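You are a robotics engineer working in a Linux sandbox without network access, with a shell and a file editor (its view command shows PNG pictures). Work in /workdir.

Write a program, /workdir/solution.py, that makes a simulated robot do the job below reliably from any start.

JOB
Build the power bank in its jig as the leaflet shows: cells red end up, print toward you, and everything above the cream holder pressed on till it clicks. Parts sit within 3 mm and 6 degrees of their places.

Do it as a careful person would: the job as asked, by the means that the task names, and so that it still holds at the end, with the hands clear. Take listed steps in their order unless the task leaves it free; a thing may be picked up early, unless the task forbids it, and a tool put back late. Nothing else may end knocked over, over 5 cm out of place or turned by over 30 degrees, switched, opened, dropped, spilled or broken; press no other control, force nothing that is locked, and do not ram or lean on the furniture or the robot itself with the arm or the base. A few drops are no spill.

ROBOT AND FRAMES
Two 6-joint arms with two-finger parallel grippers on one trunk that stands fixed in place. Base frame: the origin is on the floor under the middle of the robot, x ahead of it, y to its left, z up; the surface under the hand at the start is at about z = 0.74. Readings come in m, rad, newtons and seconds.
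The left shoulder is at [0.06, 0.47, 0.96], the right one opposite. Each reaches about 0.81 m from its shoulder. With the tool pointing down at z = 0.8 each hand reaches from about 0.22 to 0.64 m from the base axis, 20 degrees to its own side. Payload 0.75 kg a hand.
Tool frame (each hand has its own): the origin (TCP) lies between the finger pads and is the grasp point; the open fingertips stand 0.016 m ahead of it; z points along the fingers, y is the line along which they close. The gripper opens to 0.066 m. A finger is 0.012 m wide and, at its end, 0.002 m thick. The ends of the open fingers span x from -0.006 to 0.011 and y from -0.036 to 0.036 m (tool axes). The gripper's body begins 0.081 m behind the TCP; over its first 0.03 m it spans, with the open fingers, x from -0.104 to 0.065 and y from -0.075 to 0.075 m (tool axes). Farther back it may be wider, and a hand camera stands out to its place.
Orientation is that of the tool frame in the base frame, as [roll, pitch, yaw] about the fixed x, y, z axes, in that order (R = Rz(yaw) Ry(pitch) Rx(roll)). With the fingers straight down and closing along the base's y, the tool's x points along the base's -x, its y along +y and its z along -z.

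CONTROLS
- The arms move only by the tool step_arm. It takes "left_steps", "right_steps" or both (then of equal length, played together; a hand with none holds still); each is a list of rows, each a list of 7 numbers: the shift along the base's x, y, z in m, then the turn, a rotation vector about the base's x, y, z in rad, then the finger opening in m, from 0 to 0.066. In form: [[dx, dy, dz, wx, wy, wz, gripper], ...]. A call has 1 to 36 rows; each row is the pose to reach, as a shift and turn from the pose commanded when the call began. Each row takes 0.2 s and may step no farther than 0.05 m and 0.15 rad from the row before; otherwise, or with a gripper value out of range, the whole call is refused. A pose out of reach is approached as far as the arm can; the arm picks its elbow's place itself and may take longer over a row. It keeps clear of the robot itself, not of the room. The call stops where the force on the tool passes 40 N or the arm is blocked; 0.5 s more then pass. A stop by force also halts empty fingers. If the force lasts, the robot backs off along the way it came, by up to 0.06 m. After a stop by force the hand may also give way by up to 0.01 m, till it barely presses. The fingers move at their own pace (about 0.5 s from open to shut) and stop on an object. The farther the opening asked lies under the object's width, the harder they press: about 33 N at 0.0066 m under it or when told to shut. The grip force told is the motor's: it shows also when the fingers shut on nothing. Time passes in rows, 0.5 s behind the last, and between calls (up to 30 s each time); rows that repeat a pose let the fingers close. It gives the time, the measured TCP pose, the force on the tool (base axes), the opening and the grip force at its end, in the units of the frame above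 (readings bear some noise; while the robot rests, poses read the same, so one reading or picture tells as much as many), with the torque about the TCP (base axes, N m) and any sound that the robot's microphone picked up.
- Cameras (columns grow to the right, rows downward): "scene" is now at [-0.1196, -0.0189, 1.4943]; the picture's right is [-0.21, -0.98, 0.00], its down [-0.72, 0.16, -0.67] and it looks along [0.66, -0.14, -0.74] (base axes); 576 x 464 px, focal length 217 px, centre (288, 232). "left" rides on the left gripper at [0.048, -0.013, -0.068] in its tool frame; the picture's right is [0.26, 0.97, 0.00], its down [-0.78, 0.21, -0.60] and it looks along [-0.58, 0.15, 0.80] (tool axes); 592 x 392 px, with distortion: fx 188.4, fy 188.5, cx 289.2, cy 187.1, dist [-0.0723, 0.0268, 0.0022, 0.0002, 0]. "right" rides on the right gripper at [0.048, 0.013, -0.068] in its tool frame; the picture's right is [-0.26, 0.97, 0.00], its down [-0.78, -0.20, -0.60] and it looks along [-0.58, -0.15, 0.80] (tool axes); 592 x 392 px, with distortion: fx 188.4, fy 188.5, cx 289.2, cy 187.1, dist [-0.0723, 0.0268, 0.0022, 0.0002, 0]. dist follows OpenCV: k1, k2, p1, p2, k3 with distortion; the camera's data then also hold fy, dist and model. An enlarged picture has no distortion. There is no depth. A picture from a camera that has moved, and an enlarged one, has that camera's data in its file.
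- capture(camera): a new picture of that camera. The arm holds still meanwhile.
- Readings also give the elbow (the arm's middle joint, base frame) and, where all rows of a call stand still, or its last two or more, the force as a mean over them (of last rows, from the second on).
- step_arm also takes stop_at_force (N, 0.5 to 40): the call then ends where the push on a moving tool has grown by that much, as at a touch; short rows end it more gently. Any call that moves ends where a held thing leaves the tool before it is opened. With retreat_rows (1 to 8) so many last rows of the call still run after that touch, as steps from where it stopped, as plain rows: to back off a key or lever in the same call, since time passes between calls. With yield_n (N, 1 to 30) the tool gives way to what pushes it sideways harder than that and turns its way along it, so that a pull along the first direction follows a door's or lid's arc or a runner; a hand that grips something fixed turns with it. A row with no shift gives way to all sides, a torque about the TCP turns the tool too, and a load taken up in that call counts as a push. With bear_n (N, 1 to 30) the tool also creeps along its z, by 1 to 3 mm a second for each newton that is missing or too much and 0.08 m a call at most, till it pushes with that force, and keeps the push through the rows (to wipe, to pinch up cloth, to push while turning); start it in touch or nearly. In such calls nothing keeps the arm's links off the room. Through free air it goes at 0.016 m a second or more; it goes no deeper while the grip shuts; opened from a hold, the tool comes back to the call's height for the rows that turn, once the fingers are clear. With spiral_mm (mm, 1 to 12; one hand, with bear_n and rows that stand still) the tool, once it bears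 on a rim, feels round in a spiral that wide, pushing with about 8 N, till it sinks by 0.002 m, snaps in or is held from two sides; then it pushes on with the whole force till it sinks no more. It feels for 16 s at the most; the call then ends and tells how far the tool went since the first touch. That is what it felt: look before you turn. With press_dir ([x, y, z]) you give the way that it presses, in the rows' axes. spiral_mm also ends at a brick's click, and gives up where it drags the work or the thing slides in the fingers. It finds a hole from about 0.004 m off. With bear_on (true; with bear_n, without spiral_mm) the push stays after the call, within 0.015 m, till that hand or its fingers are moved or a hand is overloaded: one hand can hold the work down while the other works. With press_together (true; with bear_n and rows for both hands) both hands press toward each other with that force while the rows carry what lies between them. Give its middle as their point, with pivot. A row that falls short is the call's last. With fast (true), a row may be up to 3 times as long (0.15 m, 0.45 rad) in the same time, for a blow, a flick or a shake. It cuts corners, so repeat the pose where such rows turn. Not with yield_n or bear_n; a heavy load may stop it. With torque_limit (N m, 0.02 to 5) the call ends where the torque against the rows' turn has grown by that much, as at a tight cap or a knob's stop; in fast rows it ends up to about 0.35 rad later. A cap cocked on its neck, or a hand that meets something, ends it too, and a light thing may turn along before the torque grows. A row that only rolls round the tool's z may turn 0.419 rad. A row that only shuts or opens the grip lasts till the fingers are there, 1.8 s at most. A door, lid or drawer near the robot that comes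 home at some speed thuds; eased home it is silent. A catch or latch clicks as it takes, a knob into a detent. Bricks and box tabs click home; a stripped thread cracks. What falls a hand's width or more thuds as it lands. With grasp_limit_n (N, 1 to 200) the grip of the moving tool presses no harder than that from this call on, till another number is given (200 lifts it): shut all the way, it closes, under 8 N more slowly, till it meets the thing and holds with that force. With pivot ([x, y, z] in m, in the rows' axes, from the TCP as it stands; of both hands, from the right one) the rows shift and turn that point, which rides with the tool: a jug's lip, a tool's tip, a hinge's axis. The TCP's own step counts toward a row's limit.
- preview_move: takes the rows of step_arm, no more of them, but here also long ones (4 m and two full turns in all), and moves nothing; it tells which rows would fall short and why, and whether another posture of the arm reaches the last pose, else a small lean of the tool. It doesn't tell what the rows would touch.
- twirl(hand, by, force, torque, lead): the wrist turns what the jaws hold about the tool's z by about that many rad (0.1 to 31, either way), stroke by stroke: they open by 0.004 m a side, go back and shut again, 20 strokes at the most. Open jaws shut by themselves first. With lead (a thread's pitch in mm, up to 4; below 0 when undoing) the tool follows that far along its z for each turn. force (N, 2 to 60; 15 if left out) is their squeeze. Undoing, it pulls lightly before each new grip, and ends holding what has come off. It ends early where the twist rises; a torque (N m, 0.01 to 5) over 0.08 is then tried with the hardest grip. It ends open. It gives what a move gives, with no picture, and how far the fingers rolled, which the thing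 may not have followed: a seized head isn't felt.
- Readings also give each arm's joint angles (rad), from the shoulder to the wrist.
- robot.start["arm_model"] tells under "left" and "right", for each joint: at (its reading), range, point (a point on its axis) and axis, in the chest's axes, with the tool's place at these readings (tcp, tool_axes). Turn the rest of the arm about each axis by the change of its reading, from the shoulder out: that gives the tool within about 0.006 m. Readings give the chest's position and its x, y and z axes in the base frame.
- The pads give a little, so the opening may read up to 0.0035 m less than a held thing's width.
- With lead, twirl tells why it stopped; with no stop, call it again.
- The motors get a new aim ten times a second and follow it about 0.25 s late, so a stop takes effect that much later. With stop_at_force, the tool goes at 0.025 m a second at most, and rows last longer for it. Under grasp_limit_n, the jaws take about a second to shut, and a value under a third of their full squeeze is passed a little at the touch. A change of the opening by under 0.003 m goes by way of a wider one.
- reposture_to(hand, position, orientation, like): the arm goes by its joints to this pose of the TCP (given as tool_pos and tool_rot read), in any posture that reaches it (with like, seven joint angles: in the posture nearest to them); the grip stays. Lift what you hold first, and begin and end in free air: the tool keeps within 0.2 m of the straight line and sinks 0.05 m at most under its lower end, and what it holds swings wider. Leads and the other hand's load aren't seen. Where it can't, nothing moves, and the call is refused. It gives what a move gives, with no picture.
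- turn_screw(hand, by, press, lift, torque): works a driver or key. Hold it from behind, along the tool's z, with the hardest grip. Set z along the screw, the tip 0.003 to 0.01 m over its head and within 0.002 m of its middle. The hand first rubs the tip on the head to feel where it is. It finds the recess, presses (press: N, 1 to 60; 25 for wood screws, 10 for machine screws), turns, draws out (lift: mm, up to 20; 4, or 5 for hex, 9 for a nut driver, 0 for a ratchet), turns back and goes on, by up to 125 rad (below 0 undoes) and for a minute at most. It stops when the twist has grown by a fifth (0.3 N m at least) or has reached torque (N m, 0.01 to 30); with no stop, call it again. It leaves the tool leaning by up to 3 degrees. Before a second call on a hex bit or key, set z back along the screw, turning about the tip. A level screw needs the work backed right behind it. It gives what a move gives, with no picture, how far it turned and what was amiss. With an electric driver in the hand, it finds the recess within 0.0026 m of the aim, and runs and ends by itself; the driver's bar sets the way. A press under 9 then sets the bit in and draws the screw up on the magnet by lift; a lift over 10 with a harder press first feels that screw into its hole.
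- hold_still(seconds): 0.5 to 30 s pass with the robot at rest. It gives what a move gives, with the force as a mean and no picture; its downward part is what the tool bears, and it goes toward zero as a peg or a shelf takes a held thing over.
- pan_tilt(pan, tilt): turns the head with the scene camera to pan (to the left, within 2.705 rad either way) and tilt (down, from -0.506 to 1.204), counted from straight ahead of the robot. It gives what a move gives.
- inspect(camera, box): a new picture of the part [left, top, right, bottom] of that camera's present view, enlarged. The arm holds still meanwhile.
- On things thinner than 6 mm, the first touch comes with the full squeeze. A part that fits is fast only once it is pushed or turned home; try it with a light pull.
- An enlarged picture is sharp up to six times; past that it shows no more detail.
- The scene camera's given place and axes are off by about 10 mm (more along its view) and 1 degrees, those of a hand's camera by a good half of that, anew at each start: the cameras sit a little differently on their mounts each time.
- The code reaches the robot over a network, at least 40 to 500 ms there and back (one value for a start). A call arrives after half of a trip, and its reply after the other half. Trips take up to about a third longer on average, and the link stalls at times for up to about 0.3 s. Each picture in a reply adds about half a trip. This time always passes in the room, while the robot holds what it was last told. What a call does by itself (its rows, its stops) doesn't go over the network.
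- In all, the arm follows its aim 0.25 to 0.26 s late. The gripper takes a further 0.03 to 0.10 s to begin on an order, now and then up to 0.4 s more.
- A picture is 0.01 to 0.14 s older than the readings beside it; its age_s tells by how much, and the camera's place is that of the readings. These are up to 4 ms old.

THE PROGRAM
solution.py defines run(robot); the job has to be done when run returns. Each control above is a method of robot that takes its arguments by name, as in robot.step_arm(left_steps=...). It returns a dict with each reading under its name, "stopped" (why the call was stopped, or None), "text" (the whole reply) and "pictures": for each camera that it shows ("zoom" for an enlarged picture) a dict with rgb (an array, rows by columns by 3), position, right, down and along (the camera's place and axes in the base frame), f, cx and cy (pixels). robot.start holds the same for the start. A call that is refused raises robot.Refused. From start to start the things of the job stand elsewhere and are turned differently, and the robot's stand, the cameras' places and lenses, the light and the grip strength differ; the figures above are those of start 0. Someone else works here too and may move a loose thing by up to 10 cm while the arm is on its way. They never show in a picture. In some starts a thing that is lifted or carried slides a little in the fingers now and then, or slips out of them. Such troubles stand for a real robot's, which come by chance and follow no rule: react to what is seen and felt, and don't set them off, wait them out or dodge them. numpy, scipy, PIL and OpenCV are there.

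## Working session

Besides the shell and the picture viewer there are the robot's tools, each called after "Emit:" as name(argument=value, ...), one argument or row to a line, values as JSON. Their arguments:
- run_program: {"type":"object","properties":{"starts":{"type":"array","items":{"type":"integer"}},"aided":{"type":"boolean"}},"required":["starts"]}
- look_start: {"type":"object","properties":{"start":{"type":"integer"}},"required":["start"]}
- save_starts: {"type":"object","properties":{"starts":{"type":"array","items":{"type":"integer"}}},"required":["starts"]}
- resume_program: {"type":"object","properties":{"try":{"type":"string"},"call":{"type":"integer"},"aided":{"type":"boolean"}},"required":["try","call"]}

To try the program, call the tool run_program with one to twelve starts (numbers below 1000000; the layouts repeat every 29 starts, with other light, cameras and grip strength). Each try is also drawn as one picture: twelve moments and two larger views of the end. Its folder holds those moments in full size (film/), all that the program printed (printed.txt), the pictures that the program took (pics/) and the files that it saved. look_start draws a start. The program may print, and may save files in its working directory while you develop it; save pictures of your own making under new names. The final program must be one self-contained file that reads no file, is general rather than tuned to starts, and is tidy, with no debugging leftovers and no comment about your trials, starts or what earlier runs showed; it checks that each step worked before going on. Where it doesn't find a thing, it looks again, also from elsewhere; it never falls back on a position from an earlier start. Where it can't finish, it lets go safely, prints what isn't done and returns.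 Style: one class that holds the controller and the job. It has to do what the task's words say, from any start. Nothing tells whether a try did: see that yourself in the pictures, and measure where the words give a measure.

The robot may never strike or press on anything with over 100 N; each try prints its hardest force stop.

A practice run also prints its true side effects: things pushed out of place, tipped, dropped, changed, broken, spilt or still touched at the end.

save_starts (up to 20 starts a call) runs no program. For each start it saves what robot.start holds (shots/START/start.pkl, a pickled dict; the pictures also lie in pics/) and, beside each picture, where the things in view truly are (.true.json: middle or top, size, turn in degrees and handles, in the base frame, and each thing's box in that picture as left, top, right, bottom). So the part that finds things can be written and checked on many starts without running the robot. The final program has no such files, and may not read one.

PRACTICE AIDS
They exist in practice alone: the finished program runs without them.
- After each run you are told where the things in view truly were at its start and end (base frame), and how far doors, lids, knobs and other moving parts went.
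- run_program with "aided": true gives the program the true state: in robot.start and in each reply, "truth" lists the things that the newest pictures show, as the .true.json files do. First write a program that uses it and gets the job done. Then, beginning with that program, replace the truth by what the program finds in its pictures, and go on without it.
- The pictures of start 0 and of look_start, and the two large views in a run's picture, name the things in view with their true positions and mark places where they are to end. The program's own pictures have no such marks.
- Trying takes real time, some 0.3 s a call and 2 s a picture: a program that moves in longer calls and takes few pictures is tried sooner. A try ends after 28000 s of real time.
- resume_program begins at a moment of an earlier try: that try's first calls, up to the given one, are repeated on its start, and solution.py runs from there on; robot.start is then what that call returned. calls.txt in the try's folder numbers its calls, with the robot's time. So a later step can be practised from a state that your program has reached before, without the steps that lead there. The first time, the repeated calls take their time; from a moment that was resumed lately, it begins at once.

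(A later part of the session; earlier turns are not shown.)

Emit:
run_program(
  starts=[167,112,82,86,79,56,119,96,58,30,31,33],
  aided=true,
)

```text
start 167: the program ran to its end; ended at 2247 s after 1188 calls; force stops 0; side effects: none; picture: runs/041_start167/film.png
truly, at the start (base frame, m): teal battery cell middle [0.394, 0.349, 0.772], turned -138.0 degrees; teal battery cell middle [0.396, 0.26, 0.772], turned -114.0 degrees; teal battery cell middle [0.356, 0.149, 0.772], turned -70.0 degrees; teal battery cell middle [0.363, -0.042, 0.749], turned -89.0 degrees; teal battery cell middle [0.709, 0.286, 0.78], turned -91.0 degrees; teal battery cell middle [0.513, 0.243, 0.78], turned -70.0 degrees; teal battery cell middle [0.516, 0.096, 0.78], turned 95.0 degrees; teal battery cell middle [0.466, 0.078, 0.78], turned 66.0 degrees; cream cell holder middle [0.608, 0.27, 0.763], turned -90.0 degrees; red contact rail middle [0.577, 0.356, 0.75], turned 171.0 degrees; red contact rail middle [0.676, 0.128, 0.754], turned -103.0 degrees; green charge board middle [0.526, -0.219, 0.76], turned 139.0 degrees; grey case shell middle [0.628, -0.235, 0.792], turned -90.0 degrees; black case lid middle [0.568, -0.491, 0.757], turned -109.0 degrees; orange button cap middle [0.486, -0.445, 0.755], turned -17.0 degrees; white dust plug middle [0.414, -0.451, 0.758], turned -8.0 degrees
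truly, at the end (base frame, m): teal battery cell middle [0.644, -0.104, 0.784], turned 93.0 degrees; teal battery cell middle [0.601, -0.078, 0.784], turned 170.0 degrees; teal battery cell middle [0.645, -0.053, 0.784], turned -109.0 degrees; teal battery cell middle [0.601, -0.053, 0.784], turned 116.0 degrees; teal battery cell middle [0.6, -0.104, 0.784], turned 108.0 degrees; teal battery cell middle [0.601, -0.027, 0.784], turned -64.0 degrees; teal battery cell middle [0.645, -0.027, 0.784], turned 28.0 degrees; cream cell holder middle [0.623, -0.066, 0.812], turned -90.0 degrees; red contact rail middle [0.601, -0.066, 0.816], turned 91.0 degrees; red contact rail middle [0.645, -0.066, 0.816], turned -91.0 degrees; white charge display middle [0.623, -0.09, 0.832], turned -90.0 degrees; grey case shell middle [0.623, -0.066, 0.796], turned -90.0 degrees; black case lid middle [0.623, -0.066, 0.845], turned -90.0 degrees; orange button cap middle [0.623, -0.107, 0.841], turned -58.0 degrees; white dust plug middle [0.623, -0.07, 0.843], turned -90.0 degrees; white dust plug middle [0.623, -0.03, 0.844], turned 90.0 degrees
ce:46 ce:31 ce:36 ce:29 ce:49 ce:35 ce:64 ce:63 ho:57 ra:63 ra!:13 ra!:22 ra!:19 ra!:23 ra:65 bo:82 di:63 sh:50 li:51 bu:62 pl:45 pl:47 pl!:21 pl!:9 pl!:8 pl!:9 pl!:8 pl!:9 pl!:8 pl!:9 pl!:8 pl!:9 owed 0 left 1
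calls 1172 pics 343 real 3296 s cpu 757

start 112: the program ran to its end; ended at 2638 s after 1920 calls; force stops 0; side effects: none; picture: runs/041_start112/film.png
truly, at the start (base frame, m): teal battery cell middle [0.488, 0.35, 0.772], turned 9.0 degrees; teal battery cell middle [0.448, 0.243, 0.78], turned 130.0 degrees; teal battery cell middle [0.448, 0.191, 0.78], turned 170.0 degrees; teal battery cell middle [0.319, 0.082, 0.772], turned -43.0 degrees; teal battery cell middle [0.68, 0.333, 0.78], turned -8.0 degrees; teal battery cell middle [0.513, 0.243, 0.78], turned -70.0 degrees; teal battery cell middle [0.513, 0.191, 0.78], turned -30.0 degrees; teal battery cell middle [0.513, 0.139, 0.78], turned 10.0 degrees; cream cell holder middle [0.608, 0.27, 0.763], turned -90.0 degrees; red contact rail middle [0.406, 0.195, 0.754], turned -92.0 degrees; red contact rail middle [0.656, 0.083, 0.754], turned 70.0 degrees; green charge board middle [0.492, -0.049, 0.759], turned -90.0 degrees; white charge display middle [0.369, 0.042, 0.748], turned 51.0 degrees; grey case shell middle [0.427, -0.308, 0.792], turned -147.0 degrees; black case lid middle [0.607, -0.266, 0.759], turned -68.0 degrees; orange button cap middle [0.417, -0.133, 0.755], turned -32.0 degrees
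truly, at the end (base frame, m): teal battery cell middle [0.646, -0.078, 0.784], turned -111.0 degrees; teal battery cell middle [0.645, -0.052, 0.784], turned 17.0 degrees; teal battery cell middle [0.602, -0.026, 0.784], turned 133.0 degrees; teal battery cell middle [0.646, -0.025, 0.784], turned -98.0 degrees; teal battery cell middle [0.601, -0.103, 0.784], turned -124.0 degrees; teal battery cell middle [0.646, -0.103, 0.784], turned -150.0 degrees; teal battery cell middle [0.601, -0.051, 0.784], turned 177.0 degrees; teal battery cell middle [0.602, -0.078, 0.784], turned -49.0 degrees; cream cell holder middle [0.624, -0.064, 0.812], turned -90.0 degrees; red contact rail middle [0.602, -0.065, 0.816], turned -90.0 degrees; red contact rail middle [0.646, -0.065, 0.816], turned -90.0 degrees; green charge board middle [0.624, -0.065, 0.827], turned -90.0 degrees; white charge display middle [0.624, -0.089, 0.832], turned -90.0 degrees; grey case shell middle [0.364, -0.2, 0.783], turned -144.0 degrees; black case lid middle [0.607, -0.266, 0.759], turned -68.0 degrees; orange button cap middle [0.417, -0.133, 0.755], turned -32.0 degrees
ce:49 ce:55 ce:65 ce:29 ce:57 ce:56 ce:46 ce:49 ho!:31 ho:81 ra:63 ra:67 bo:30 di!:106 di!:8 di:105 sh!:43 sh!:95 sh!:107 sh!:105 sh!:107 sh!:104 sh!:101 sh!:100 sh!:95 sh!:97 owed 0 left 6
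calls 1911 pics 670 real 3438 s cpu 578

start 82: the program ran to its end; ended at 2407 s after 1800 calls; force stops 0; side effects: none; picture: runs/041_start82/film.png
truly, at the start (base frame, m): teal battery cell middle [0.463, 0.348, 0.772], turned -41.0 degrees; teal battery cell middle [0.448, 0.243, 0.78], turned 130.0 degrees; teal battery cell middle [0.448, 0.191, 0.78], turned 170.0 degrees; teal battery cell middle [0.375, -0.025, 0.749], turned 92.0 degrees; teal battery cell middle [0.626, 0.388, 0.772], turned -112.0 degrees; teal battery cell middle [0.541, 0.252, 0.78], turned 175.0 degrees; teal battery cell middle [0.513, 0.191, 0.78], turned -30.0 degrees; teal battery cell middle [0.513, 0.139, 0.78], turned 10.0 degrees; cream cell holder middle [0.643, 0.29, 0.763], turned -163.0 degrees; red contact rail middle [0.613, 0.09, 0.754], turned 89.0 degrees; red contact rail middle [0.351, 0.273, 0.75], turned 55.0 degrees; green charge board middle [0.383, -0.256, 0.753], turned 3.0 degrees; white charge display middle [0.427, -0.216, 0.757], turned -42.0 degrees; grey case shell middle [0.608, -0.247, 0.792], turned 167.0 degrees; black case lid middle [0.66, -0.444, 0.759], turned -139.0 degrees; orange button cap middle [0.485, -0.328, 0.755], turned -82.0 degrees
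truly, at the end (base frame, m): teal battery cell middle [0.646, -0.051, 0.784], turned -170.0 degrees; teal battery cell middle [0.603, -0.025, 0.784], turned -179.0 degrees; teal battery cell middle [0.646, -0.102, 0.784], turned -36.0 degrees; teal battery cell middle [0.646, -0.025, 0.784], turned -78.0 degrees; teal battery cell middle [0.646, -0.077, 0.784], turned 102.0 degrees; teal battery cell middle [0.603, -0.051, 0.784], turned 74.0 degrees; teal battery cell middle [0.603, -0.077, 0.784], turned 145.0 degrees; teal battery cell middle [0.602, -0.102, 0.784], turned -169.0 degrees; cream cell holder middle [0.624, -0.063, 0.812], turned -90.0 degrees; red contact rail middle [0.278, -0.004, 0.746], turned -43.0 degrees; red contact rail middle [0.603, -0.063, 0.816], turned -90.0 degrees; green charge board middle [0.383, -0.256, 0.753], turned 4.0 degrees; white charge display middle [0.427, -0.215, 0.757], turned -42.0 degrees; grey case shell middle [0.609, -0.246, 0.792], turned 168.0 degrees; black case lid middle [0.661, -0.443, 0.759], turned -138.0 degrees; orange button cap middle [0.486, -0.327, 0.755], turned -82.0 degrees
ce:55 ce:71 ce:74 ce:33 ce:73 ce:69 ce:72 ce:69 ho:77 ra:50 ra!:121 ra!:100 ra!:104 ra!:104 ra!:77 ra!:112 ra!:100 ra!:134 ra!:106 ra!:108 owed 0 left 9
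calls 1785 pics 327 real 2940 s cpu 267

start 86: the program ran to its end; ended at 2562 s after 1911 calls; force stops 0; side effects: none; picture: runs/041_start86/film.png
truly, at the start (base frame, m): teal battery cell middle [0.474, 0.334, 0.78], turned 32.0 degrees; teal battery cell middle [0.448, 0.243, 0.78], turned 130.0 degrees; teal battery cell middle [0.298, 0.162, 0.772], turned 0.0 degrees; teal battery cell middle [0.344, -0.151, 0.772], turned 100.0 degrees; teal battery cell middle [0.531, 0.325, 0.78], turned 68.0 degrees; teal battery cell middle [0.513, 0.243, 0.78], turned -70.0 degrees; teal battery cell middle [0.513, 0.191, 0.78], turned -30.0 degrees; teal battery cell middle [0.619, 0.04, 0.78], turned -76.0 degrees; cream cell holder middle [0.608, 0.27, 0.763], turned -90.0 degrees; red contact rail middle [0.699, 0.2, 0.754], turned -107.0 degrees; red contact rail middle [0.615, 0.124, 0.754], turned -81.0 degrees; green charge board middle [0.5, -0.073, 0.759], turned -99.0 degrees; white charge display middle [0.519, -0.359, 0.756], turned 165.0 degrees; grey case shell middle [0.628, -0.235, 0.792], turned -90.0 degrees; black case lid middle [0.467, -0.487, 0.757], turned 146.0 degrees; orange button cap middle [0.41, -0.096, 0.755], turned -59.0 degrees
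truly, at the end (base frame, m): teal battery cell middle [0.642, -0.08, 0.784], turned -103.0 degrees; teal battery cell middle [0.599, -0.028, 0.784], turned 81.0 degrees; teal battery cell middle [0.643, -0.054, 0.784], turned -62.0 degrees; teal battery cell middle [0.643, -0.028, 0.784], turned 52.0 degrees; teal battery cell middle [0.643, -0.106, 0.784], turned -75.0 degrees; teal battery cell middle [0.599, -0.053, 0.784], turned -165.0 degrees; teal battery cell middle [0.599, -0.079, 0.784], turned 155.0 degrees; cream cell holder middle [0.621, -0.066, 0.812], turned 90.0 degrees; red contact rail middle [0.643, -0.067, 0.816], turned -91.0 degrees; red contact rail middle [0.599, -0.067, 0.816], turned -90.0 degrees; green charge board middle [0.621, -0.067, 0.827], turned -90.0 degrees; white charge display middle [0.621, -0.091, 0.831], turned -88.0 degrees; grey case shell middle [0.621, -0.067, 0.796], turned -90.0 degrees; black case lid middle [0.621, -0.067, 0.845], turned -90.0 degrees; orange button cap middle [0.621, -0.108, 0.841], turned -125.0 degrees; white dust plug middle [0.621, -0.07, 0.842], turned -90.0 degrees
ce:70 ce:43 ce:69 ce:28 ce:54 ce:64 ce:84 ce:49 ho:54 ra:52 ra!:16 ra!:24 ra!:22 ra!:21 ra:89 bo:41 di!:103 di:39 sh:57 li:55 bu:45 pl:172 pl:46 pl:45 owed 2 left 0
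calls 1899 pics 346 real 3454 s cpu 412

start 79: the program ran to its end; ended at 2060 s after 1183 calls; force stops 0; side effects: none; picture: runs/041_start79/film.png
truly, at the start (base frame, m): teal battery cell middle [0.448, 0.295, 0.78], turned 90.0 degrees; teal battery cell middle [0.448, 0.243, 0.78], turned 130.0 degrees; teal battery cell middle [0.448, 0.191, 0.78], turned 170.0 degrees; teal battery cell middle [0.357, 0.169, 0.772], turned -110.0 degrees; teal battery cell middle [0.67, 0.368, 0.749], turned 174.0 degrees; teal battery cell middle [0.513, 0.243, 0.78], turned -70.0 degrees; teal battery cell middle [0.513, 0.191, 0.78], turned -30.0 degrees; teal battery cell middle [0.541, 0.128, 0.78], turned -50.0 degrees; cream cell holder middle [0.608, 0.27, 0.763], turned -90.0 degrees; red contact rail middle [0.692, 0.197, 0.754], turned 57.0 degrees; red contact rail middle [0.384, -0.018, 0.75], turned 75.0 degrees; green charge board middle [0.535, -0.05, 0.76], turned 58.0 degrees; white charge display middle [0.528, -0.188, 0.756], turned 10.0 degrees; grey case shell middle [0.609, -0.297, 0.792], turned -33.0 degrees; black case lid middle [0.362, -0.342, 0.755], turned 3.0 degrees; white dust plug middle [0.324, -0.079, 0.75], turned -40.0 degrees
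truly, at the end (base frame, m): teal battery cell middle [0.644, -0.051, 0.784], turned 3.0 degrees; teal battery cell middle [0.645, -0.077, 0.784], turned 32.0 degrees; teal battery cell middle [0.6, -0.026, 0.784], turned 122.0 degrees; teal battery cell middle [0.644, -0.025, 0.784], turned -146.0 degrees; teal battery cell middle [0.601, -0.103, 0.784], turned -103.0 degrees; teal battery cell middle [0.644, -0.103, 0.784], turned -155.0 degrees; teal battery cell middle [0.601, -0.052, 0.784], turned 169.0 degrees; teal battery cell middle [0.6, -0.077, 0.784], turned -126.0 degrees; cream cell holder middle [0.622, -0.065, 0.812], turned -91.0 degrees; red contact rail middle [0.644, -0.065, 0.816], turned -92.0 degrees; red contact rail middle [0.6, -0.065, 0.816], turned 90.0 degrees; white charge display middle [0.622, -0.089, 0.832], turned -87.0 degrees; grey case shell middle [0.622, -0.065, 0.796], turned -91.0 degrees; black case lid middle [0.622, -0.065, 0.845], turned -91.0 degrees; orange button cap middle [0.621, -0.106, 0.841], turned -156.0 degrees; white dust plug middle [0.623, -0.026, 0.844], turned -93.0 degrees
ce:52 ce:70 ce:68 ce:30 ce:47 ce:64 ce:61 ce:46 ho:51 ra:32 ra:61 bo:81 di:74 sh:58 li:65 bu:45 pl:38 pl:85 pl:64 owed 0 left 0
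calls 1160 pics 288 real 2384 s cpu 280

start 56: the program ran to its end; ended at 2282 s after 1352 calls; force stops 0; side effects: none; picture: runs/041_start56/film.png
truly, at the start (base frame, m): teal battery cell middle [0.431, 0.468, 0.749], turned 1.0 degrees; teal battery cell middle [0.448, 0.343, 0.78], turned 130.0 degrees; teal battery cell middle [0.448, 0.291, 0.78], turned 170.0 degrees; teal battery cell middle [0.396, 0.152, 0.772], turned 147.0 degrees; teal battery cell middle [0.605, 0.411, 0.78], turned 174.0 degrees; teal battery cell middle [0.555, 0.33, 0.78], turned -119.0 degrees; teal battery cell middle [0.513, 0.291, 0.78], turned -30.0 degrees; teal battery cell middle [0.699, 0.188, 0.78], turned -34.0 degrees; cream cell holder middle [0.684, 0.43, 0.756], turned 103.0 degrees; red contact rail middle [0.352, 0.394, 0.75], turned 161.0 degrees; red contact rail middle [0.35, 0.199, 0.75], turned 167.0 degrees; green charge board middle [0.364, 0.032, 0.751], turned 119.0 degrees; white charge display middle [0.39, -0.327, 0.748], turned -7.0 degrees; grey case shell middle [0.644, -0.201, 0.792], turned -50.0 degrees; black case lid middle [0.373, -0.165, 0.755], turned 82.0 degrees; orange button cap middle [0.499, -0.263, 0.755], turned 103.0 degrees
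truly, at the end (base frame, m): teal battery cell middle [0.644, 0.023, 0.784], turned -109.0 degrees; teal battery cell middle [0.644, 0.048, 0.784], turned -166.0 degrees; teal battery cell middle [0.645, 0.075, 0.784], turned -137.0 degrees; teal battery cell middle [0.645, -0.003, 0.784], turned 132.0 degrees; teal battery cell middle [0.601, 0.023, 0.784], turned 162.0 degrees; teal battery cell middle [0.601, 0.049, 0.784], turned -111.0 degrees; teal battery cell middle [0.601, -0.003, 0.784], turned -146.0 degrees; teal battery cell middle [0.6, 0.075, 0.784], turned -43.0 degrees; cream cell holder middle [0.622, 0.036, 0.812], turned 90.0 degrees; red contact rail middle [0.6, 0.036, 0.816], turned -89.0 degrees; red contact rail middle [0.644, 0.036, 0.816], turned -89.0 degrees; green charge board middle [0.622, 0.036, 0.827], turned -90.0 degrees; white charge display middle [0.622, 0.012, 0.832], turned -91.0 degrees; grey case shell middle [0.622, 0.036, 0.796], turned -90.0 degrees; black case lid middle [0.622, 0.036, 0.847], turned -90.0 degrees; orange button cap middle [0.622, -0.006, 0.841], turned 27.0 degrees
ce:72 ce:32 ce:32 ce!:22 ce:49 ce:29 ce:29 ce:27 ce:30 ho:36 ra:44 ra:79 bo:120 di:52 sh:122 li!:23 li:91 bu:40 pl:111 pl:108 pl!:18 pl:111 owed 0 left 0
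calls 1337 pics 374 real 2995 s cpu 468

start 119: the program ran to its end; ended at 2034 s after 1377 calls; force stops 0; side effects: none; picture: runs/041_start119/film.png
truly, at the start (base frame, m): teal battery cell middle [0.491, 0.349, 0.772], turned 113.0 degrees; teal battery cell middle [0.448, 0.243, 0.78], turned 130.0 degrees; teal battery cell middle [0.385, 0.272, 0.772], turned 67.0 degrees; teal battery cell middle [0.362, 0.106, 0.772], turned -93.0 degrees; teal battery cell middle [0.549, 0.263, 0.78], turned 97.0 degrees; teal battery cell middle [0.513, 0.243, 0.78], turned -70.0 degrees; teal battery cell middle [0.513, 0.191, 0.78], turned -30.0 degrees; teal battery cell middle [0.534, 0.093, 0.78], turned -49.0 degrees; cream cell holder middle [0.608, 0.27, 0.763], turned -90.0 degrees; red contact rail middle [0.706, -0.143, 0.754], turned -73.0 degrees; red contact rail middle [0.513, -0.003, 0.754], turned 99.0 degrees; green charge board middle [0.384, -0.081, 0.753], turned -179.0 degrees; grey case shell middle [0.546, -0.214, 0.792], turned 28.0 degrees; black case lid middle [0.533, -0.494, 0.756], turned -89.0 degrees; orange button cap middle [0.377, -0.17, 0.747], turned -121.0 degrees; white dust plug middle [0.444, 0.018, 0.758], turned 37.0 degrees
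truly, at the end (base frame, m): teal battery cell middle [0.6, -0.027, 0.784], turned 152.0 degrees; teal battery cell middle [0.645, -0.105, 0.784], turned -68.0 degrees; teal battery cell middle [0.644, -0.027, 0.784], turned -143.0 degrees; teal battery cell middle [0.6, -0.053, 0.784], turned -27.0 degrees; teal battery cell middle [0.6, -0.079, 0.784], turned 145.0 degrees; teal battery cell middle [0.601, -0.104, 0.784], turned -143.0 degrees; teal battery cell middle [0.644, -0.053, 0.784], turned -55.0 degrees; cream cell holder middle [0.622, -0.066, 0.812], turned -90.0 degrees; red contact rail middle [0.644, -0.066, 0.816], turned -90.0 degrees; red contact rail middle [0.6, -0.066, 0.816], turned 90.0 degrees; green charge board middle [0.622, -0.066, 0.827], turned -90.0 degrees; white charge display middle [0.622, -0.09, 0.832], turned -90.0 degrees; grey case shell middle [0.622, -0.066, 0.796], turned -90.0 degrees; black case lid middle [0.622, -0.066, 0.845], turned -90.0 degrees; orange button cap middle [0.622, -0.107, 0.841], turned 105.0 degrees; white dust plug middle [0.622, -0.05, 0.844], turned -91.0 degrees
ce:52 ce:45 ce!:23 ce:74 ce:35 ce:65 ce:52 ce:61 ce:46 ho:45 ra!:14 ra:52 ra!:31 ra!:20 ra!:19 ra:93 bo:78 di:42 sh:56 li:47 bu:50 pl:35 pl!:90 pl:53 pl:104 owed 0 left 0
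calls 1360 pics 344 real 2755 s cpu 409

start 96: the program ran to its end; ended at 1953 s after 1482 calls; force stops 0; side effects: none; picture: runs/041_start96/film.png
truly, at the start (base frame, m): teal battery cell middle [0.425, 0.482, 0.772], turned -153.0 degrees; teal battery cell middle [0.448, 0.343, 0.78], turned 130.0 degrees; teal battery cell middle [0.312, 0.25, 0.772], turned -66.0 degrees; teal battery cell middle [0.284, 0.134, 0.772], turned -3.0 degrees; teal battery cell middle [0.593, 0.485, 0.749], turned -176.0 degrees; teal battery cell middle [0.554, 0.37, 0.78], turned -101.0 degrees; teal battery cell middle [0.563, 0.248, 0.78], turned -6.0 degrees; teal battery cell middle [0.548, 0.213, 0.78], turned -95.0 degrees; cream cell holder middle [0.693, 0.417, 0.756], turned -115.0 degrees; red contact rail middle [0.487, 0.465, 0.756], turned 81.0 degrees; red contact rail middle [0.656, 0.287, 0.754], turned -178.0 degrees; green charge board middle [0.355, 0.115, 0.752], turned 77.0 degrees; white charge display middle [0.706, 0.207, 0.756], turned 87.0 degrees; grey case shell middle [0.552, -0.144, 0.792], turned -37.0 degrees; black case lid middle [0.55, -0.4, 0.756], turned 13.0 degrees; orange button cap middle [0.452, -0.053, 0.755], turned -84.0 degrees
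truly, at the end (base frame, m): teal battery cell middle [0.645, 0.075, 0.784], turned -127.0 degrees; teal battery cell middle [0.645, -0.004, 0.784], turned 76.0 degrees; teal battery cell middle [0.645, 0.022, 0.784], turned -24.0 degrees; teal battery cell middle [0.645, 0.049, 0.784], turned 75.0 degrees; teal battery cell middle [0.6, 0.074, 0.784], turned 81.0 degrees; teal battery cell middle [0.6, 0.022, 0.784], turned 167.0 degrees; teal battery cell middle [0.601, 0.048, 0.784], turned 6.0 degrees; teal battery cell middle [0.601, -0.003, 0.784], turned -172.0 degrees; cream cell holder middle [0.623, 0.035, 0.812], turned -89.0 degrees; red contact rail middle [0.601, 0.035, 0.816], turned 91.0 degrees; red contact rail middle [0.645, 0.035, 0.816], turned 92.0 degrees; green charge board middle [0.623, 0.035, 0.827], turned -90.0 degrees; white charge display middle [0.623, 0.011, 0.832], turned -91.0 degrees; grey case shell middle [0.623, 0.035, 0.796], turned -90.0 degrees; black case lid middle [0.623, 0.035, 0.845], turned -90.0 degrees; orange button cap middle [0.622, -0.006, 0.841], turned -14.0 degrees
ce:60 ce:33 ce:28 ce:34 ce:41 ce:43 ce:25 ce:28 ho:65 ra:61 ra:135 bo:82 di:74 sh:76 li:138 bu:43 pl:217 pl:99 pl:113 owed 0 left 0
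calls 1461 pics 362 real 2532 s cpu 304

start 58: the program ran to its end; ended at 2185 s after 1374 calls; force stops 0; side effects: none; picture: runs/041_start58/film.png
truly, at the start (base frame, m): teal battery cell middle [0.448, 0.295, 0.78], turned 90.0 degrees; teal battery cell middle [0.448, 0.243, 0.78], turned 130.0 degrees; teal battery cell middle [0.448, 0.191, 0.78], turned 170.0 degrees; teal battery cell middle [0.374, 0.163, 0.772], turned 9.0 degrees; teal battery cell middle [0.546, 0.315, 0.78], turned -15.0 degrees; teal battery cell middle [0.513, 0.243, 0.78], turned -70.0 degrees; teal battery cell middle [0.513, 0.191, 0.78], turned -30.0 degrees; teal battery cell middle [0.513, 0.139, 0.78], turned 10.0 degrees; cream cell holder middle [0.653, 0.305, 0.762], turned 123.0 degrees; red contact rail middle [0.599, 0.088, 0.76], turned -146.0 degrees; red contact rail middle [0.41, 0.046, 0.754], turned 97.0 degrees; green charge board middle [0.5, 0.022, 0.76], turned -90.0 degrees; white charge display middle [0.501, -0.138, 0.756], turned 88.0 degrees; grey case shell middle [0.594, -0.244, 0.792], turned 44.0 degrees; black case lid middle [0.376, -0.318, 0.755], turned 83.0 degrees; orange button cap middle [0.453, -0.2, 0.755], turned -141.0 degrees
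truly, at the end (base frame, m): teal battery cell middle [0.644, -0.052, 0.784], turned -23.0 degrees; teal battery cell middle [0.644, -0.079, 0.784], turned 16.0 degrees; teal battery cell middle [0.6, -0.027, 0.784], turned 134.0 degrees; teal battery cell middle [0.644, -0.026, 0.784], turned -4.0 degrees; teal battery cell middle [0.644, -0.104, 0.784], turned -154.0 degrees; teal battery cell middle [0.6, -0.052, 0.784], turned -167.0 degrees; teal battery cell middle [0.6, -0.079, 0.784], turned -135.0 degrees; teal battery cell middle [0.6, -0.105, 0.784], turned -176.0 degrees; cream cell holder middle [0.622, -0.065, 0.812], turned -91.0 degrees; red contact rail middle [0.644, -0.066, 0.816], turned 88.0 degrees; red contact rail middle [0.6, -0.066, 0.816], turned -90.0 degrees; green charge board middle [0.622, -0.066, 0.827], turned -91.0 degrees; white charge display middle [0.622, -0.09, 0.832], turned -90.0 degrees; grey case shell middle [0.622, -0.066, 0.796], turned -90.0 degrees; black case lid middle [0.622, -0.066, 0.845], turned -90.0 degrees; orange button cap middle [0.621, -0.107, 0.841], turned 167.0 degrees
ce:43 ce:51 ce:53 ce:31 ce:67 ce:61 ce:61 ce:49 ho:53 ra:46 ra!:12 ra:65 bo:88 di:77 sh:70 li:59 bu:55 pl:45 pl!:90 pl:32 pl!:32 pl!:26 pl:122 owed 0 left 0
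calls 1353 pics 344 real 2741 s cpu 359

start 30: the program ran to its end; ended at 1785 s after 1343 calls; force stops 1, the hardest at 40 N; side effects: none; picture: runs/041_start30/film.png
truly, at the start (base frame, m): teal battery cell middle [0.415, 0.4, 0.772], turned -140.0 degrees; teal battery cell middle [0.448, 0.243, 0.78], turned 130.0 degrees; teal battery cell middle [0.448, 0.191, 0.78], turned 170.0 degrees; teal battery cell middle [0.417, -0.076, 0.78], turned -45.0 degrees; teal battery cell middle [0.527, 0.346, 0.772], turned 31.0 degrees; teal battery cell middle [0.513, 0.243, 0.78], turned -70.0 degrees; teal battery cell middle [0.513, 0.191, 0.78], turned -30.0 degrees; teal battery cell middle [0.553, 0.113, 0.78], turned 40.0 degrees; cream cell holder middle [0.65, 0.296, 0.763], turned -165.0 degrees; red contact rail middle [0.376, 0.223, 0.75], turned 45.0 degrees; red contact rail middle [0.535, 0.025, 0.754], turned -108.0 degrees; green charge board middle [0.407, -0.141, 0.759], turned 176.0 degrees; white charge display middle [0.692, -0.215, 0.756], turned -153.0 degrees; grey case shell middle [0.524, -0.305, 0.792], turned 53.0 degrees; black case lid middle [0.638, -0.45, 0.759], turned -14.0 degrees; orange button cap middle [0.394, -0.314, 0.747], turned 145.0 degrees
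truly, at the end (base frame, m): teal battery cell middle [0.644, -0.053, 0.784], turned 1.0 degrees; teal battery cell middle [0.599, -0.026, 0.784], turned -174.0 degrees; teal battery cell middle [0.644, -0.105, 0.784], turned -26.0 degrees; teal battery cell middle [0.644, -0.027, 0.784], turned -106.0 degrees; teal battery cell middle [0.644, -0.079, 0.784], turned -103.0 degrees; teal battery cell middle [0.6, -0.079, 0.784], turned 84.0 degrees; teal battery cell middle [0.6, -0.053, 0.784], turned 144.0 degrees; teal battery cell middle [0.6, -0.105, 0.784], turned -149.0 degrees; cream cell holder middle [0.622, -0.066, 0.812], turned -90.0 degrees; red contact rail middle [0.6, -0.066, 0.816], turned -90.0 degrees; red contact rail middle [0.644, -0.066, 0.816], turned -91.0 degrees; green charge board middle [0.622, -0.066, 0.827], turned -90.0 degrees; white charge display middle [0.622, -0.09, 0.832], turned -92.0 degrees; grey case shell middle [0.622, -0.066, 0.796], turned -90.0 degrees; black case lid middle [0.622, -0.066, 0.845], turned -90.0 degrees; orange button cap middle [0.622, -0.107, 0.841], turned -157.0 degrees
ce:49 ce:60 ce:48 ce:33 ce:50 ce:54 ce:68 ce:62 ho:51 ra:50 ra:88 bo:78 di:58 sh:78 li:61 bu:49 pl:147 pl:56 pl:108 owed 0 left 0
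calls 1314 pics 296 real 2290 s cpu 299

start 31: the program ran to its end; ended at 1720 s after 1142 calls; force stops 0; side effects: none; picture: runs/041_start31/film.png
truly, at the start (base frame, m): teal battery cell middle [0.338, 0.352, 0.772], turned -177.0 degrees; teal battery cell middle [0.448, 0.243, 0.78], turned 130.0 degrees; teal battery cell middle [0.305, 0.192, 0.772], turned -135.0 degrees; teal battery cell middle [0.351, 0.022, 0.772], turned -81.0 degrees; teal battery cell middle [0.534, 0.377, 0.749], turned -180.0 degrees; teal battery cell middle [0.513, 0.243, 0.78], turned -70.0 degrees; teal battery cell middle [0.513, 0.191, 0.78], turned -30.0 degrees; teal battery cell middle [0.545, 0.142, 0.78], turned -145.0 degrees; cream cell holder middle [0.608, 0.27, 0.763], turned -90.0 degrees; red contact rail middle [0.552, 0.225, 0.754], turned -93.0 degrees; red contact rail middle [0.68, 0.13, 0.754], turned 118.0 degrees; green charge board middle [0.388, -0.068, 0.752], turned -97.0 degrees; white charge display middle [0.509, -0.052, 0.756], turned -120.0 degrees; grey case shell middle [0.579, -0.209, 0.792], turned 39.0 degrees; black case lid middle [0.654, -0.368, 0.759], turned 8.0 degrees; white dust plug middle [0.424, -0.273, 0.758], turned 38.0 degrees
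truly, at the end (base frame, m): teal battery cell middle [0.644, -0.078, 0.784], turned 57.0 degrees; teal battery cell middle [0.601, -0.026, 0.784], turned -177.0 degrees; teal battery cell middle [0.644, -0.052, 0.784], turned 169.0 degrees; teal battery cell middle [0.645, -0.026, 0.784], turned -148.0 degrees; teal battery cell middle [0.6, -0.104, 0.784], turned -73.0 degrees; teal battery cell middle [0.644, -0.104, 0.784], turned 131.0 degrees; cream cell holder middle [0.622, -0.065, 0.812], turned -90.0 degrees; red contact rail middle [0.6, -0.065, 0.816], turned -90.0 degrees; red contact rail middle [0.644, -0.065, 0.816], turned 89.0 degrees; green charge board middle [0.622, -0.065, 0.827], turned -90.0 degrees; white charge display middle [0.622, -0.089, 0.832], turned -91.0 degrees; grey case shell middle [0.622, -0.065, 0.796], turned -90.0 degrees; black case lid middle [0.622, -0.065, 0.845], turned -90.0 degrees; orange button cap middle [0.622, -0.106, 0.841], turned 111.0 degrees; white dust plug middle [0.623, -0.027, 0.843], turned -93.0 degrees; white dust plug middle [0.622, -0.069, 0.844], turned 92.0 degrees
ce:66 ce:33 ce:51 ce:34 ce:70 ce:64 ce:63 ce:62 ho:46 ra:52 ra:58 bo:67 di:48 sh:76 li:74 bu:51 pl:40 pl:38 pl:43 owed 0 left 0
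calls 1110 pics 277 real 2119 s cpu 264

start 33: the program ran to its end; ended at 2740 s after 1660 calls; force stops 0; side effects: none; picture: runs/041_start33/film.png
truly, at the start (base frame, m): teal battery cell middle [0.458, 0.326, 0.78], turned -139.0 degrees; teal battery cell middle [0.448, 0.243, 0.78], turned 130.0 degrees; teal battery cell middle [0.448, 0.191, 0.78], turned 170.0 degrees; teal battery cell middle [0.332, 0.131, 0.772], turned 120.0 degrees; teal battery cell middle [0.546, 0.315, 0.78], turned -75.0 degrees; teal battery cell middle [0.701, 0.275, 0.78], turned 11.0 degrees; teal battery cell middle [0.513, 0.191, 0.78], turned -30.0 degrees; teal battery cell middle [0.559, 0.136, 0.78], turned -28.0 degrees; cream cell holder middle [0.608, 0.27, 0.763], turned -90.0 degrees; red contact rail middle [0.511, 0.002, 0.754], turned 75.0 degrees; red contact rail middle [0.549, -0.014, 0.754], turned 90.0 degrees; green charge board middle [0.364, -0.071, 0.752], turned -98.0 degrees; white charge display middle [0.35, -0.263, 0.748], turned -1.0 degrees; grey case shell middle [0.583, -0.23, 0.792], turned -77.0 degrees; black case lid middle [0.495, -0.388, 0.759], turned -46.0 degrees; white dust plug middle [0.524, -0.113, 0.758], turned -32.0 degrees
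truly, at the end (base frame, m): teal battery cell middle [0.646, -0.053, 0.784], turned 102.0 degrees; teal battery cell middle [0.646, -0.078, 0.784], turned -12.0 degrees; teal battery cell middle [0.602, -0.027, 0.784], turned 103.0 degrees; teal battery cell middle [0.645, -0.026, 0.784], turned 69.0 degrees; teal battery cell middle [0.646, -0.104, 0.784], turned 125.0 degrees; teal battery cell middle [0.601, -0.104, 0.784], turned -151.0 degrees; teal battery cell middle [0.602, -0.053, 0.784], turned -151.0 degrees; teal battery cell middle [0.602, -0.079, 0.784], turned 128.0 degrees; cream cell holder middle [0.623, -0.066, 0.812], turned -90.0 degrees; red contact rail middle [0.645, -0.065, 0.816], turned 90.0 degrees; red contact rail middle [0.601, -0.065, 0.816], turned 90.0 degrees; green charge board middle [0.623, -0.065, 0.827], turned -90.0 degrees; white charge display middle [0.35, -0.263, 0.748], turned -1.0 degrees; grey case shell middle [0.583, -0.23, 0.792], turned -77.0 degrees; black case lid middle [0.495, -0.388, 0.759], turned -46.0 degrees; white dust plug middle [0.524, -0.113, 0.758], turned -32.0 degrees
ce:76 ce:56 ce:59 ce:32 ce:57 ce:62 ce:54 ce:50 ho:51 ra:70 ra:78 bo:66 di!:90 di!:86 di!:86 di!:87 di!:86 di!:87 di!:90 di!:84 di!:88 di!:84 owed 0 left 7
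calls 1638 pics 606 real 3704 s cpu 878
```

```bash
cd /workdir/dev; python3 sm.py 041 plug,rail 167 230; python3 sm.py 041 holder,display,shell 112 200 | head -9; python3 sm.py 041 rail 82 260 | head -5; python3 sm.py 041 display 33 200 | head -3; python3 sm.py 041 rail,display,shell,lid,button,plug 86 420
```

```text
167 rail @466 P8.9l pass seat2.8 k2 s1.9 S1.9 p:ra <snap> S0.4
167 rail @529 P43.9l [rail is not where it was]
167 rail @542 P26.8S [rail was hard to take and has been shoved aside]
167 rail @564 P32.0S [rail was hard to take and has been shoved aside]
167 rail @583 P50.4S [rail was hard to take and has been shoved aside]
167 rail @606 P27.4l pass seat11.0 k2 s2.3 S1.5 p:ra <snap> S0.3
167 plug @979 P2.3r seat1.3 <snap> j0.9 S-0.1
167 plug @1024 P7.1r seat4.7 <snap> j1.8 S-0.5
167 plug @1071 Pinf [there is no way to take plug]
167 plug @1092 Pinf [there is no way to take plug]
167 plug @1101 Pinf [there is no way to take plug]
167 plug @1109 Pinf [there is no way to take plug]
167 plug @1118 Pinf [there is no way to take plug]
167 plug @1126 Pinf [there is no way to take plug]
167 plug @1135 Pinf [there is no way to take plug]
167 plug @1143 Pinf [there is no way to take plug]
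167 plug @1152 Pinf [there is no way to take plug]
167 plug @1160 Pinf [there is no way to take plug]
112 holder @462 P8.6l rest P4.9r [holder is not where it was]
112 holder @493 P20.0l rest P5.7r seat3.5 k12 k12 k12 k8 S-0.1
112 display @734 P19.4r pass pass rest P11.4r seat13.4 k6 k6 k2 S0.7? S0.7? [display is not in its seat]
112 display @840 [display is not where it was]
112 display @848 P21.7r rest P18.0l pass pass pass seat9.0 <snap> k0 <pop> S1.6
112 shell @953 p:di <snap> P1.9r seat1.8 STOP [shell slipped out of fingers]
112 shell @996 [no shell is to be seen]
112 shell @1091 [no shell is to be seen]
112 shell @1198 [no shell is to be seen]
82 rail @648 P8.4l pass seat5.8 <snap> k5 S0.7
82 rail @698 P28.0l pass seat13.7 k7 k8 k8! k8 k8 k8 k6 k6 k6 <pop> k5 [something came loose under rail]
82 rail @819 p:ra <snap> P13.2r seat16.7 k7 k7 k8 k5 k5 k5 k5 k6 <pop> [something came loose under rail]
82 rail @919 p:ra <snap> P14.6r seat15.5 k7 k8 k8 k5 k6 k5 k5 k5 k7 <pop> [something came loose under rail]
82 rail @1023 p:ra <snap> P13.6r seat14.5 k7 k8 k8 k6 k5 k6 k6 k6 k6 <pop> k6 [something came loose under rail]
33 display @766 [no display is to be seen]
33 display @856 [no display is to be seen]
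33 display @942 [no display is to be seen]
86 rail @569 P24.7l pass seat3.6 <snap> k-0 S0.1
86 rail @621 P25.0S [rail was hard to take and has been shoved aside]
86 rail @637 P36.8S [rail was hard to take and has been shoved aside]
86 rail @661 P22.9l [rail slipped out of fingers]
86 rail @683 P37.0S [rail was hard to take and has been shoved aside]
86 rail @704 P23.2l pass seat11.8 k3 s2.7 S4.6 S4.3 p:ra S1.7 p:ra <snap> S0.4
86 display @834 P14.5r seat7.5 k5 k5 k5 k5 k7 k6 k6 k6 k7 k6 k7 k7 [display does not enter its seat]
86 display @937 P11.6r seat6.6 k2 S1.9 p:di <snap> S0.7
86 shell @976 P1.8r seat1.7 k52 s32.3 k11 s-1.6 S0.1 p:sh <snap> S-0.9
86 lid @1033 P4.5r seat4.6 k0 s0.1 S1.1 p:li <snap> S-1.1
86 button @1088 P6.6r seat9.2 k6 s6.1 S3.8 p:bu <snap,pop> S1.3
86 plug @1133 p:li p:li p:li p:li p:li p:li S1.2 S-1.0 P2.5r seat1.3 <snap> <snap> j0.4 S1.1
86 plug @1305 P8.4r seat9.4 <snap> j0.4 S0.4
86 plug @1351 P22.1r seat18.3 <snap> j0.6 <pop,pop> S1.8 p:pl <snap> p:pl p:pl p:li p:li p:pl p:pl p:pl <pop> p:bu p:li p:li p:pl p:pl p:pl <snap> <pop> p:li p:li p:pl <snap> <pop> p:pl p:pl p:bu p:li p:li p:pl <snap> <pop> p:pl p:pl p:li p:li
```

```bash
cd /workdir; ls; ls runs | tail -30; du -sh /workdir; wc -l src/*.py; nproc; free -g
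```

```text
dev
mos.py
pics
runs
shots
solution.py
src
start0
t1.py
039_start23
039_start24
039_start25
039_start26
039_start27
039_start28
039_start61
039_start67
040_start109
040_start138
040_start50
040_start51
040_start53
040_start54
040_start57
040_start80
040_start83
040_start90
041_start112
041_start119
041_start167
041_start30
041_start31
041_start33
041_start56
041_start58
041_start79
041_start82
041_start86
041_start96
5.2G	/workdir
    83 src/a_pose.py
   201 src/b_shapes.py
    11 src/build.py
   206 src/c_vision.py
   189 src/c_zcolour.py
   127 src/d_arm.py
   180 src/e_parts.py
   434 src/f_job.py
   250 src/g_plan.py
   391 src/h_handle.py
   194 src/i_survey.py
   134 src/j_job.py
     2 src/k_run.py
  2402 total
2
               total        used        free      shared  buff/cache   available
Mem:               3           0           2           0           0           3
Swap:              0           0           0
```

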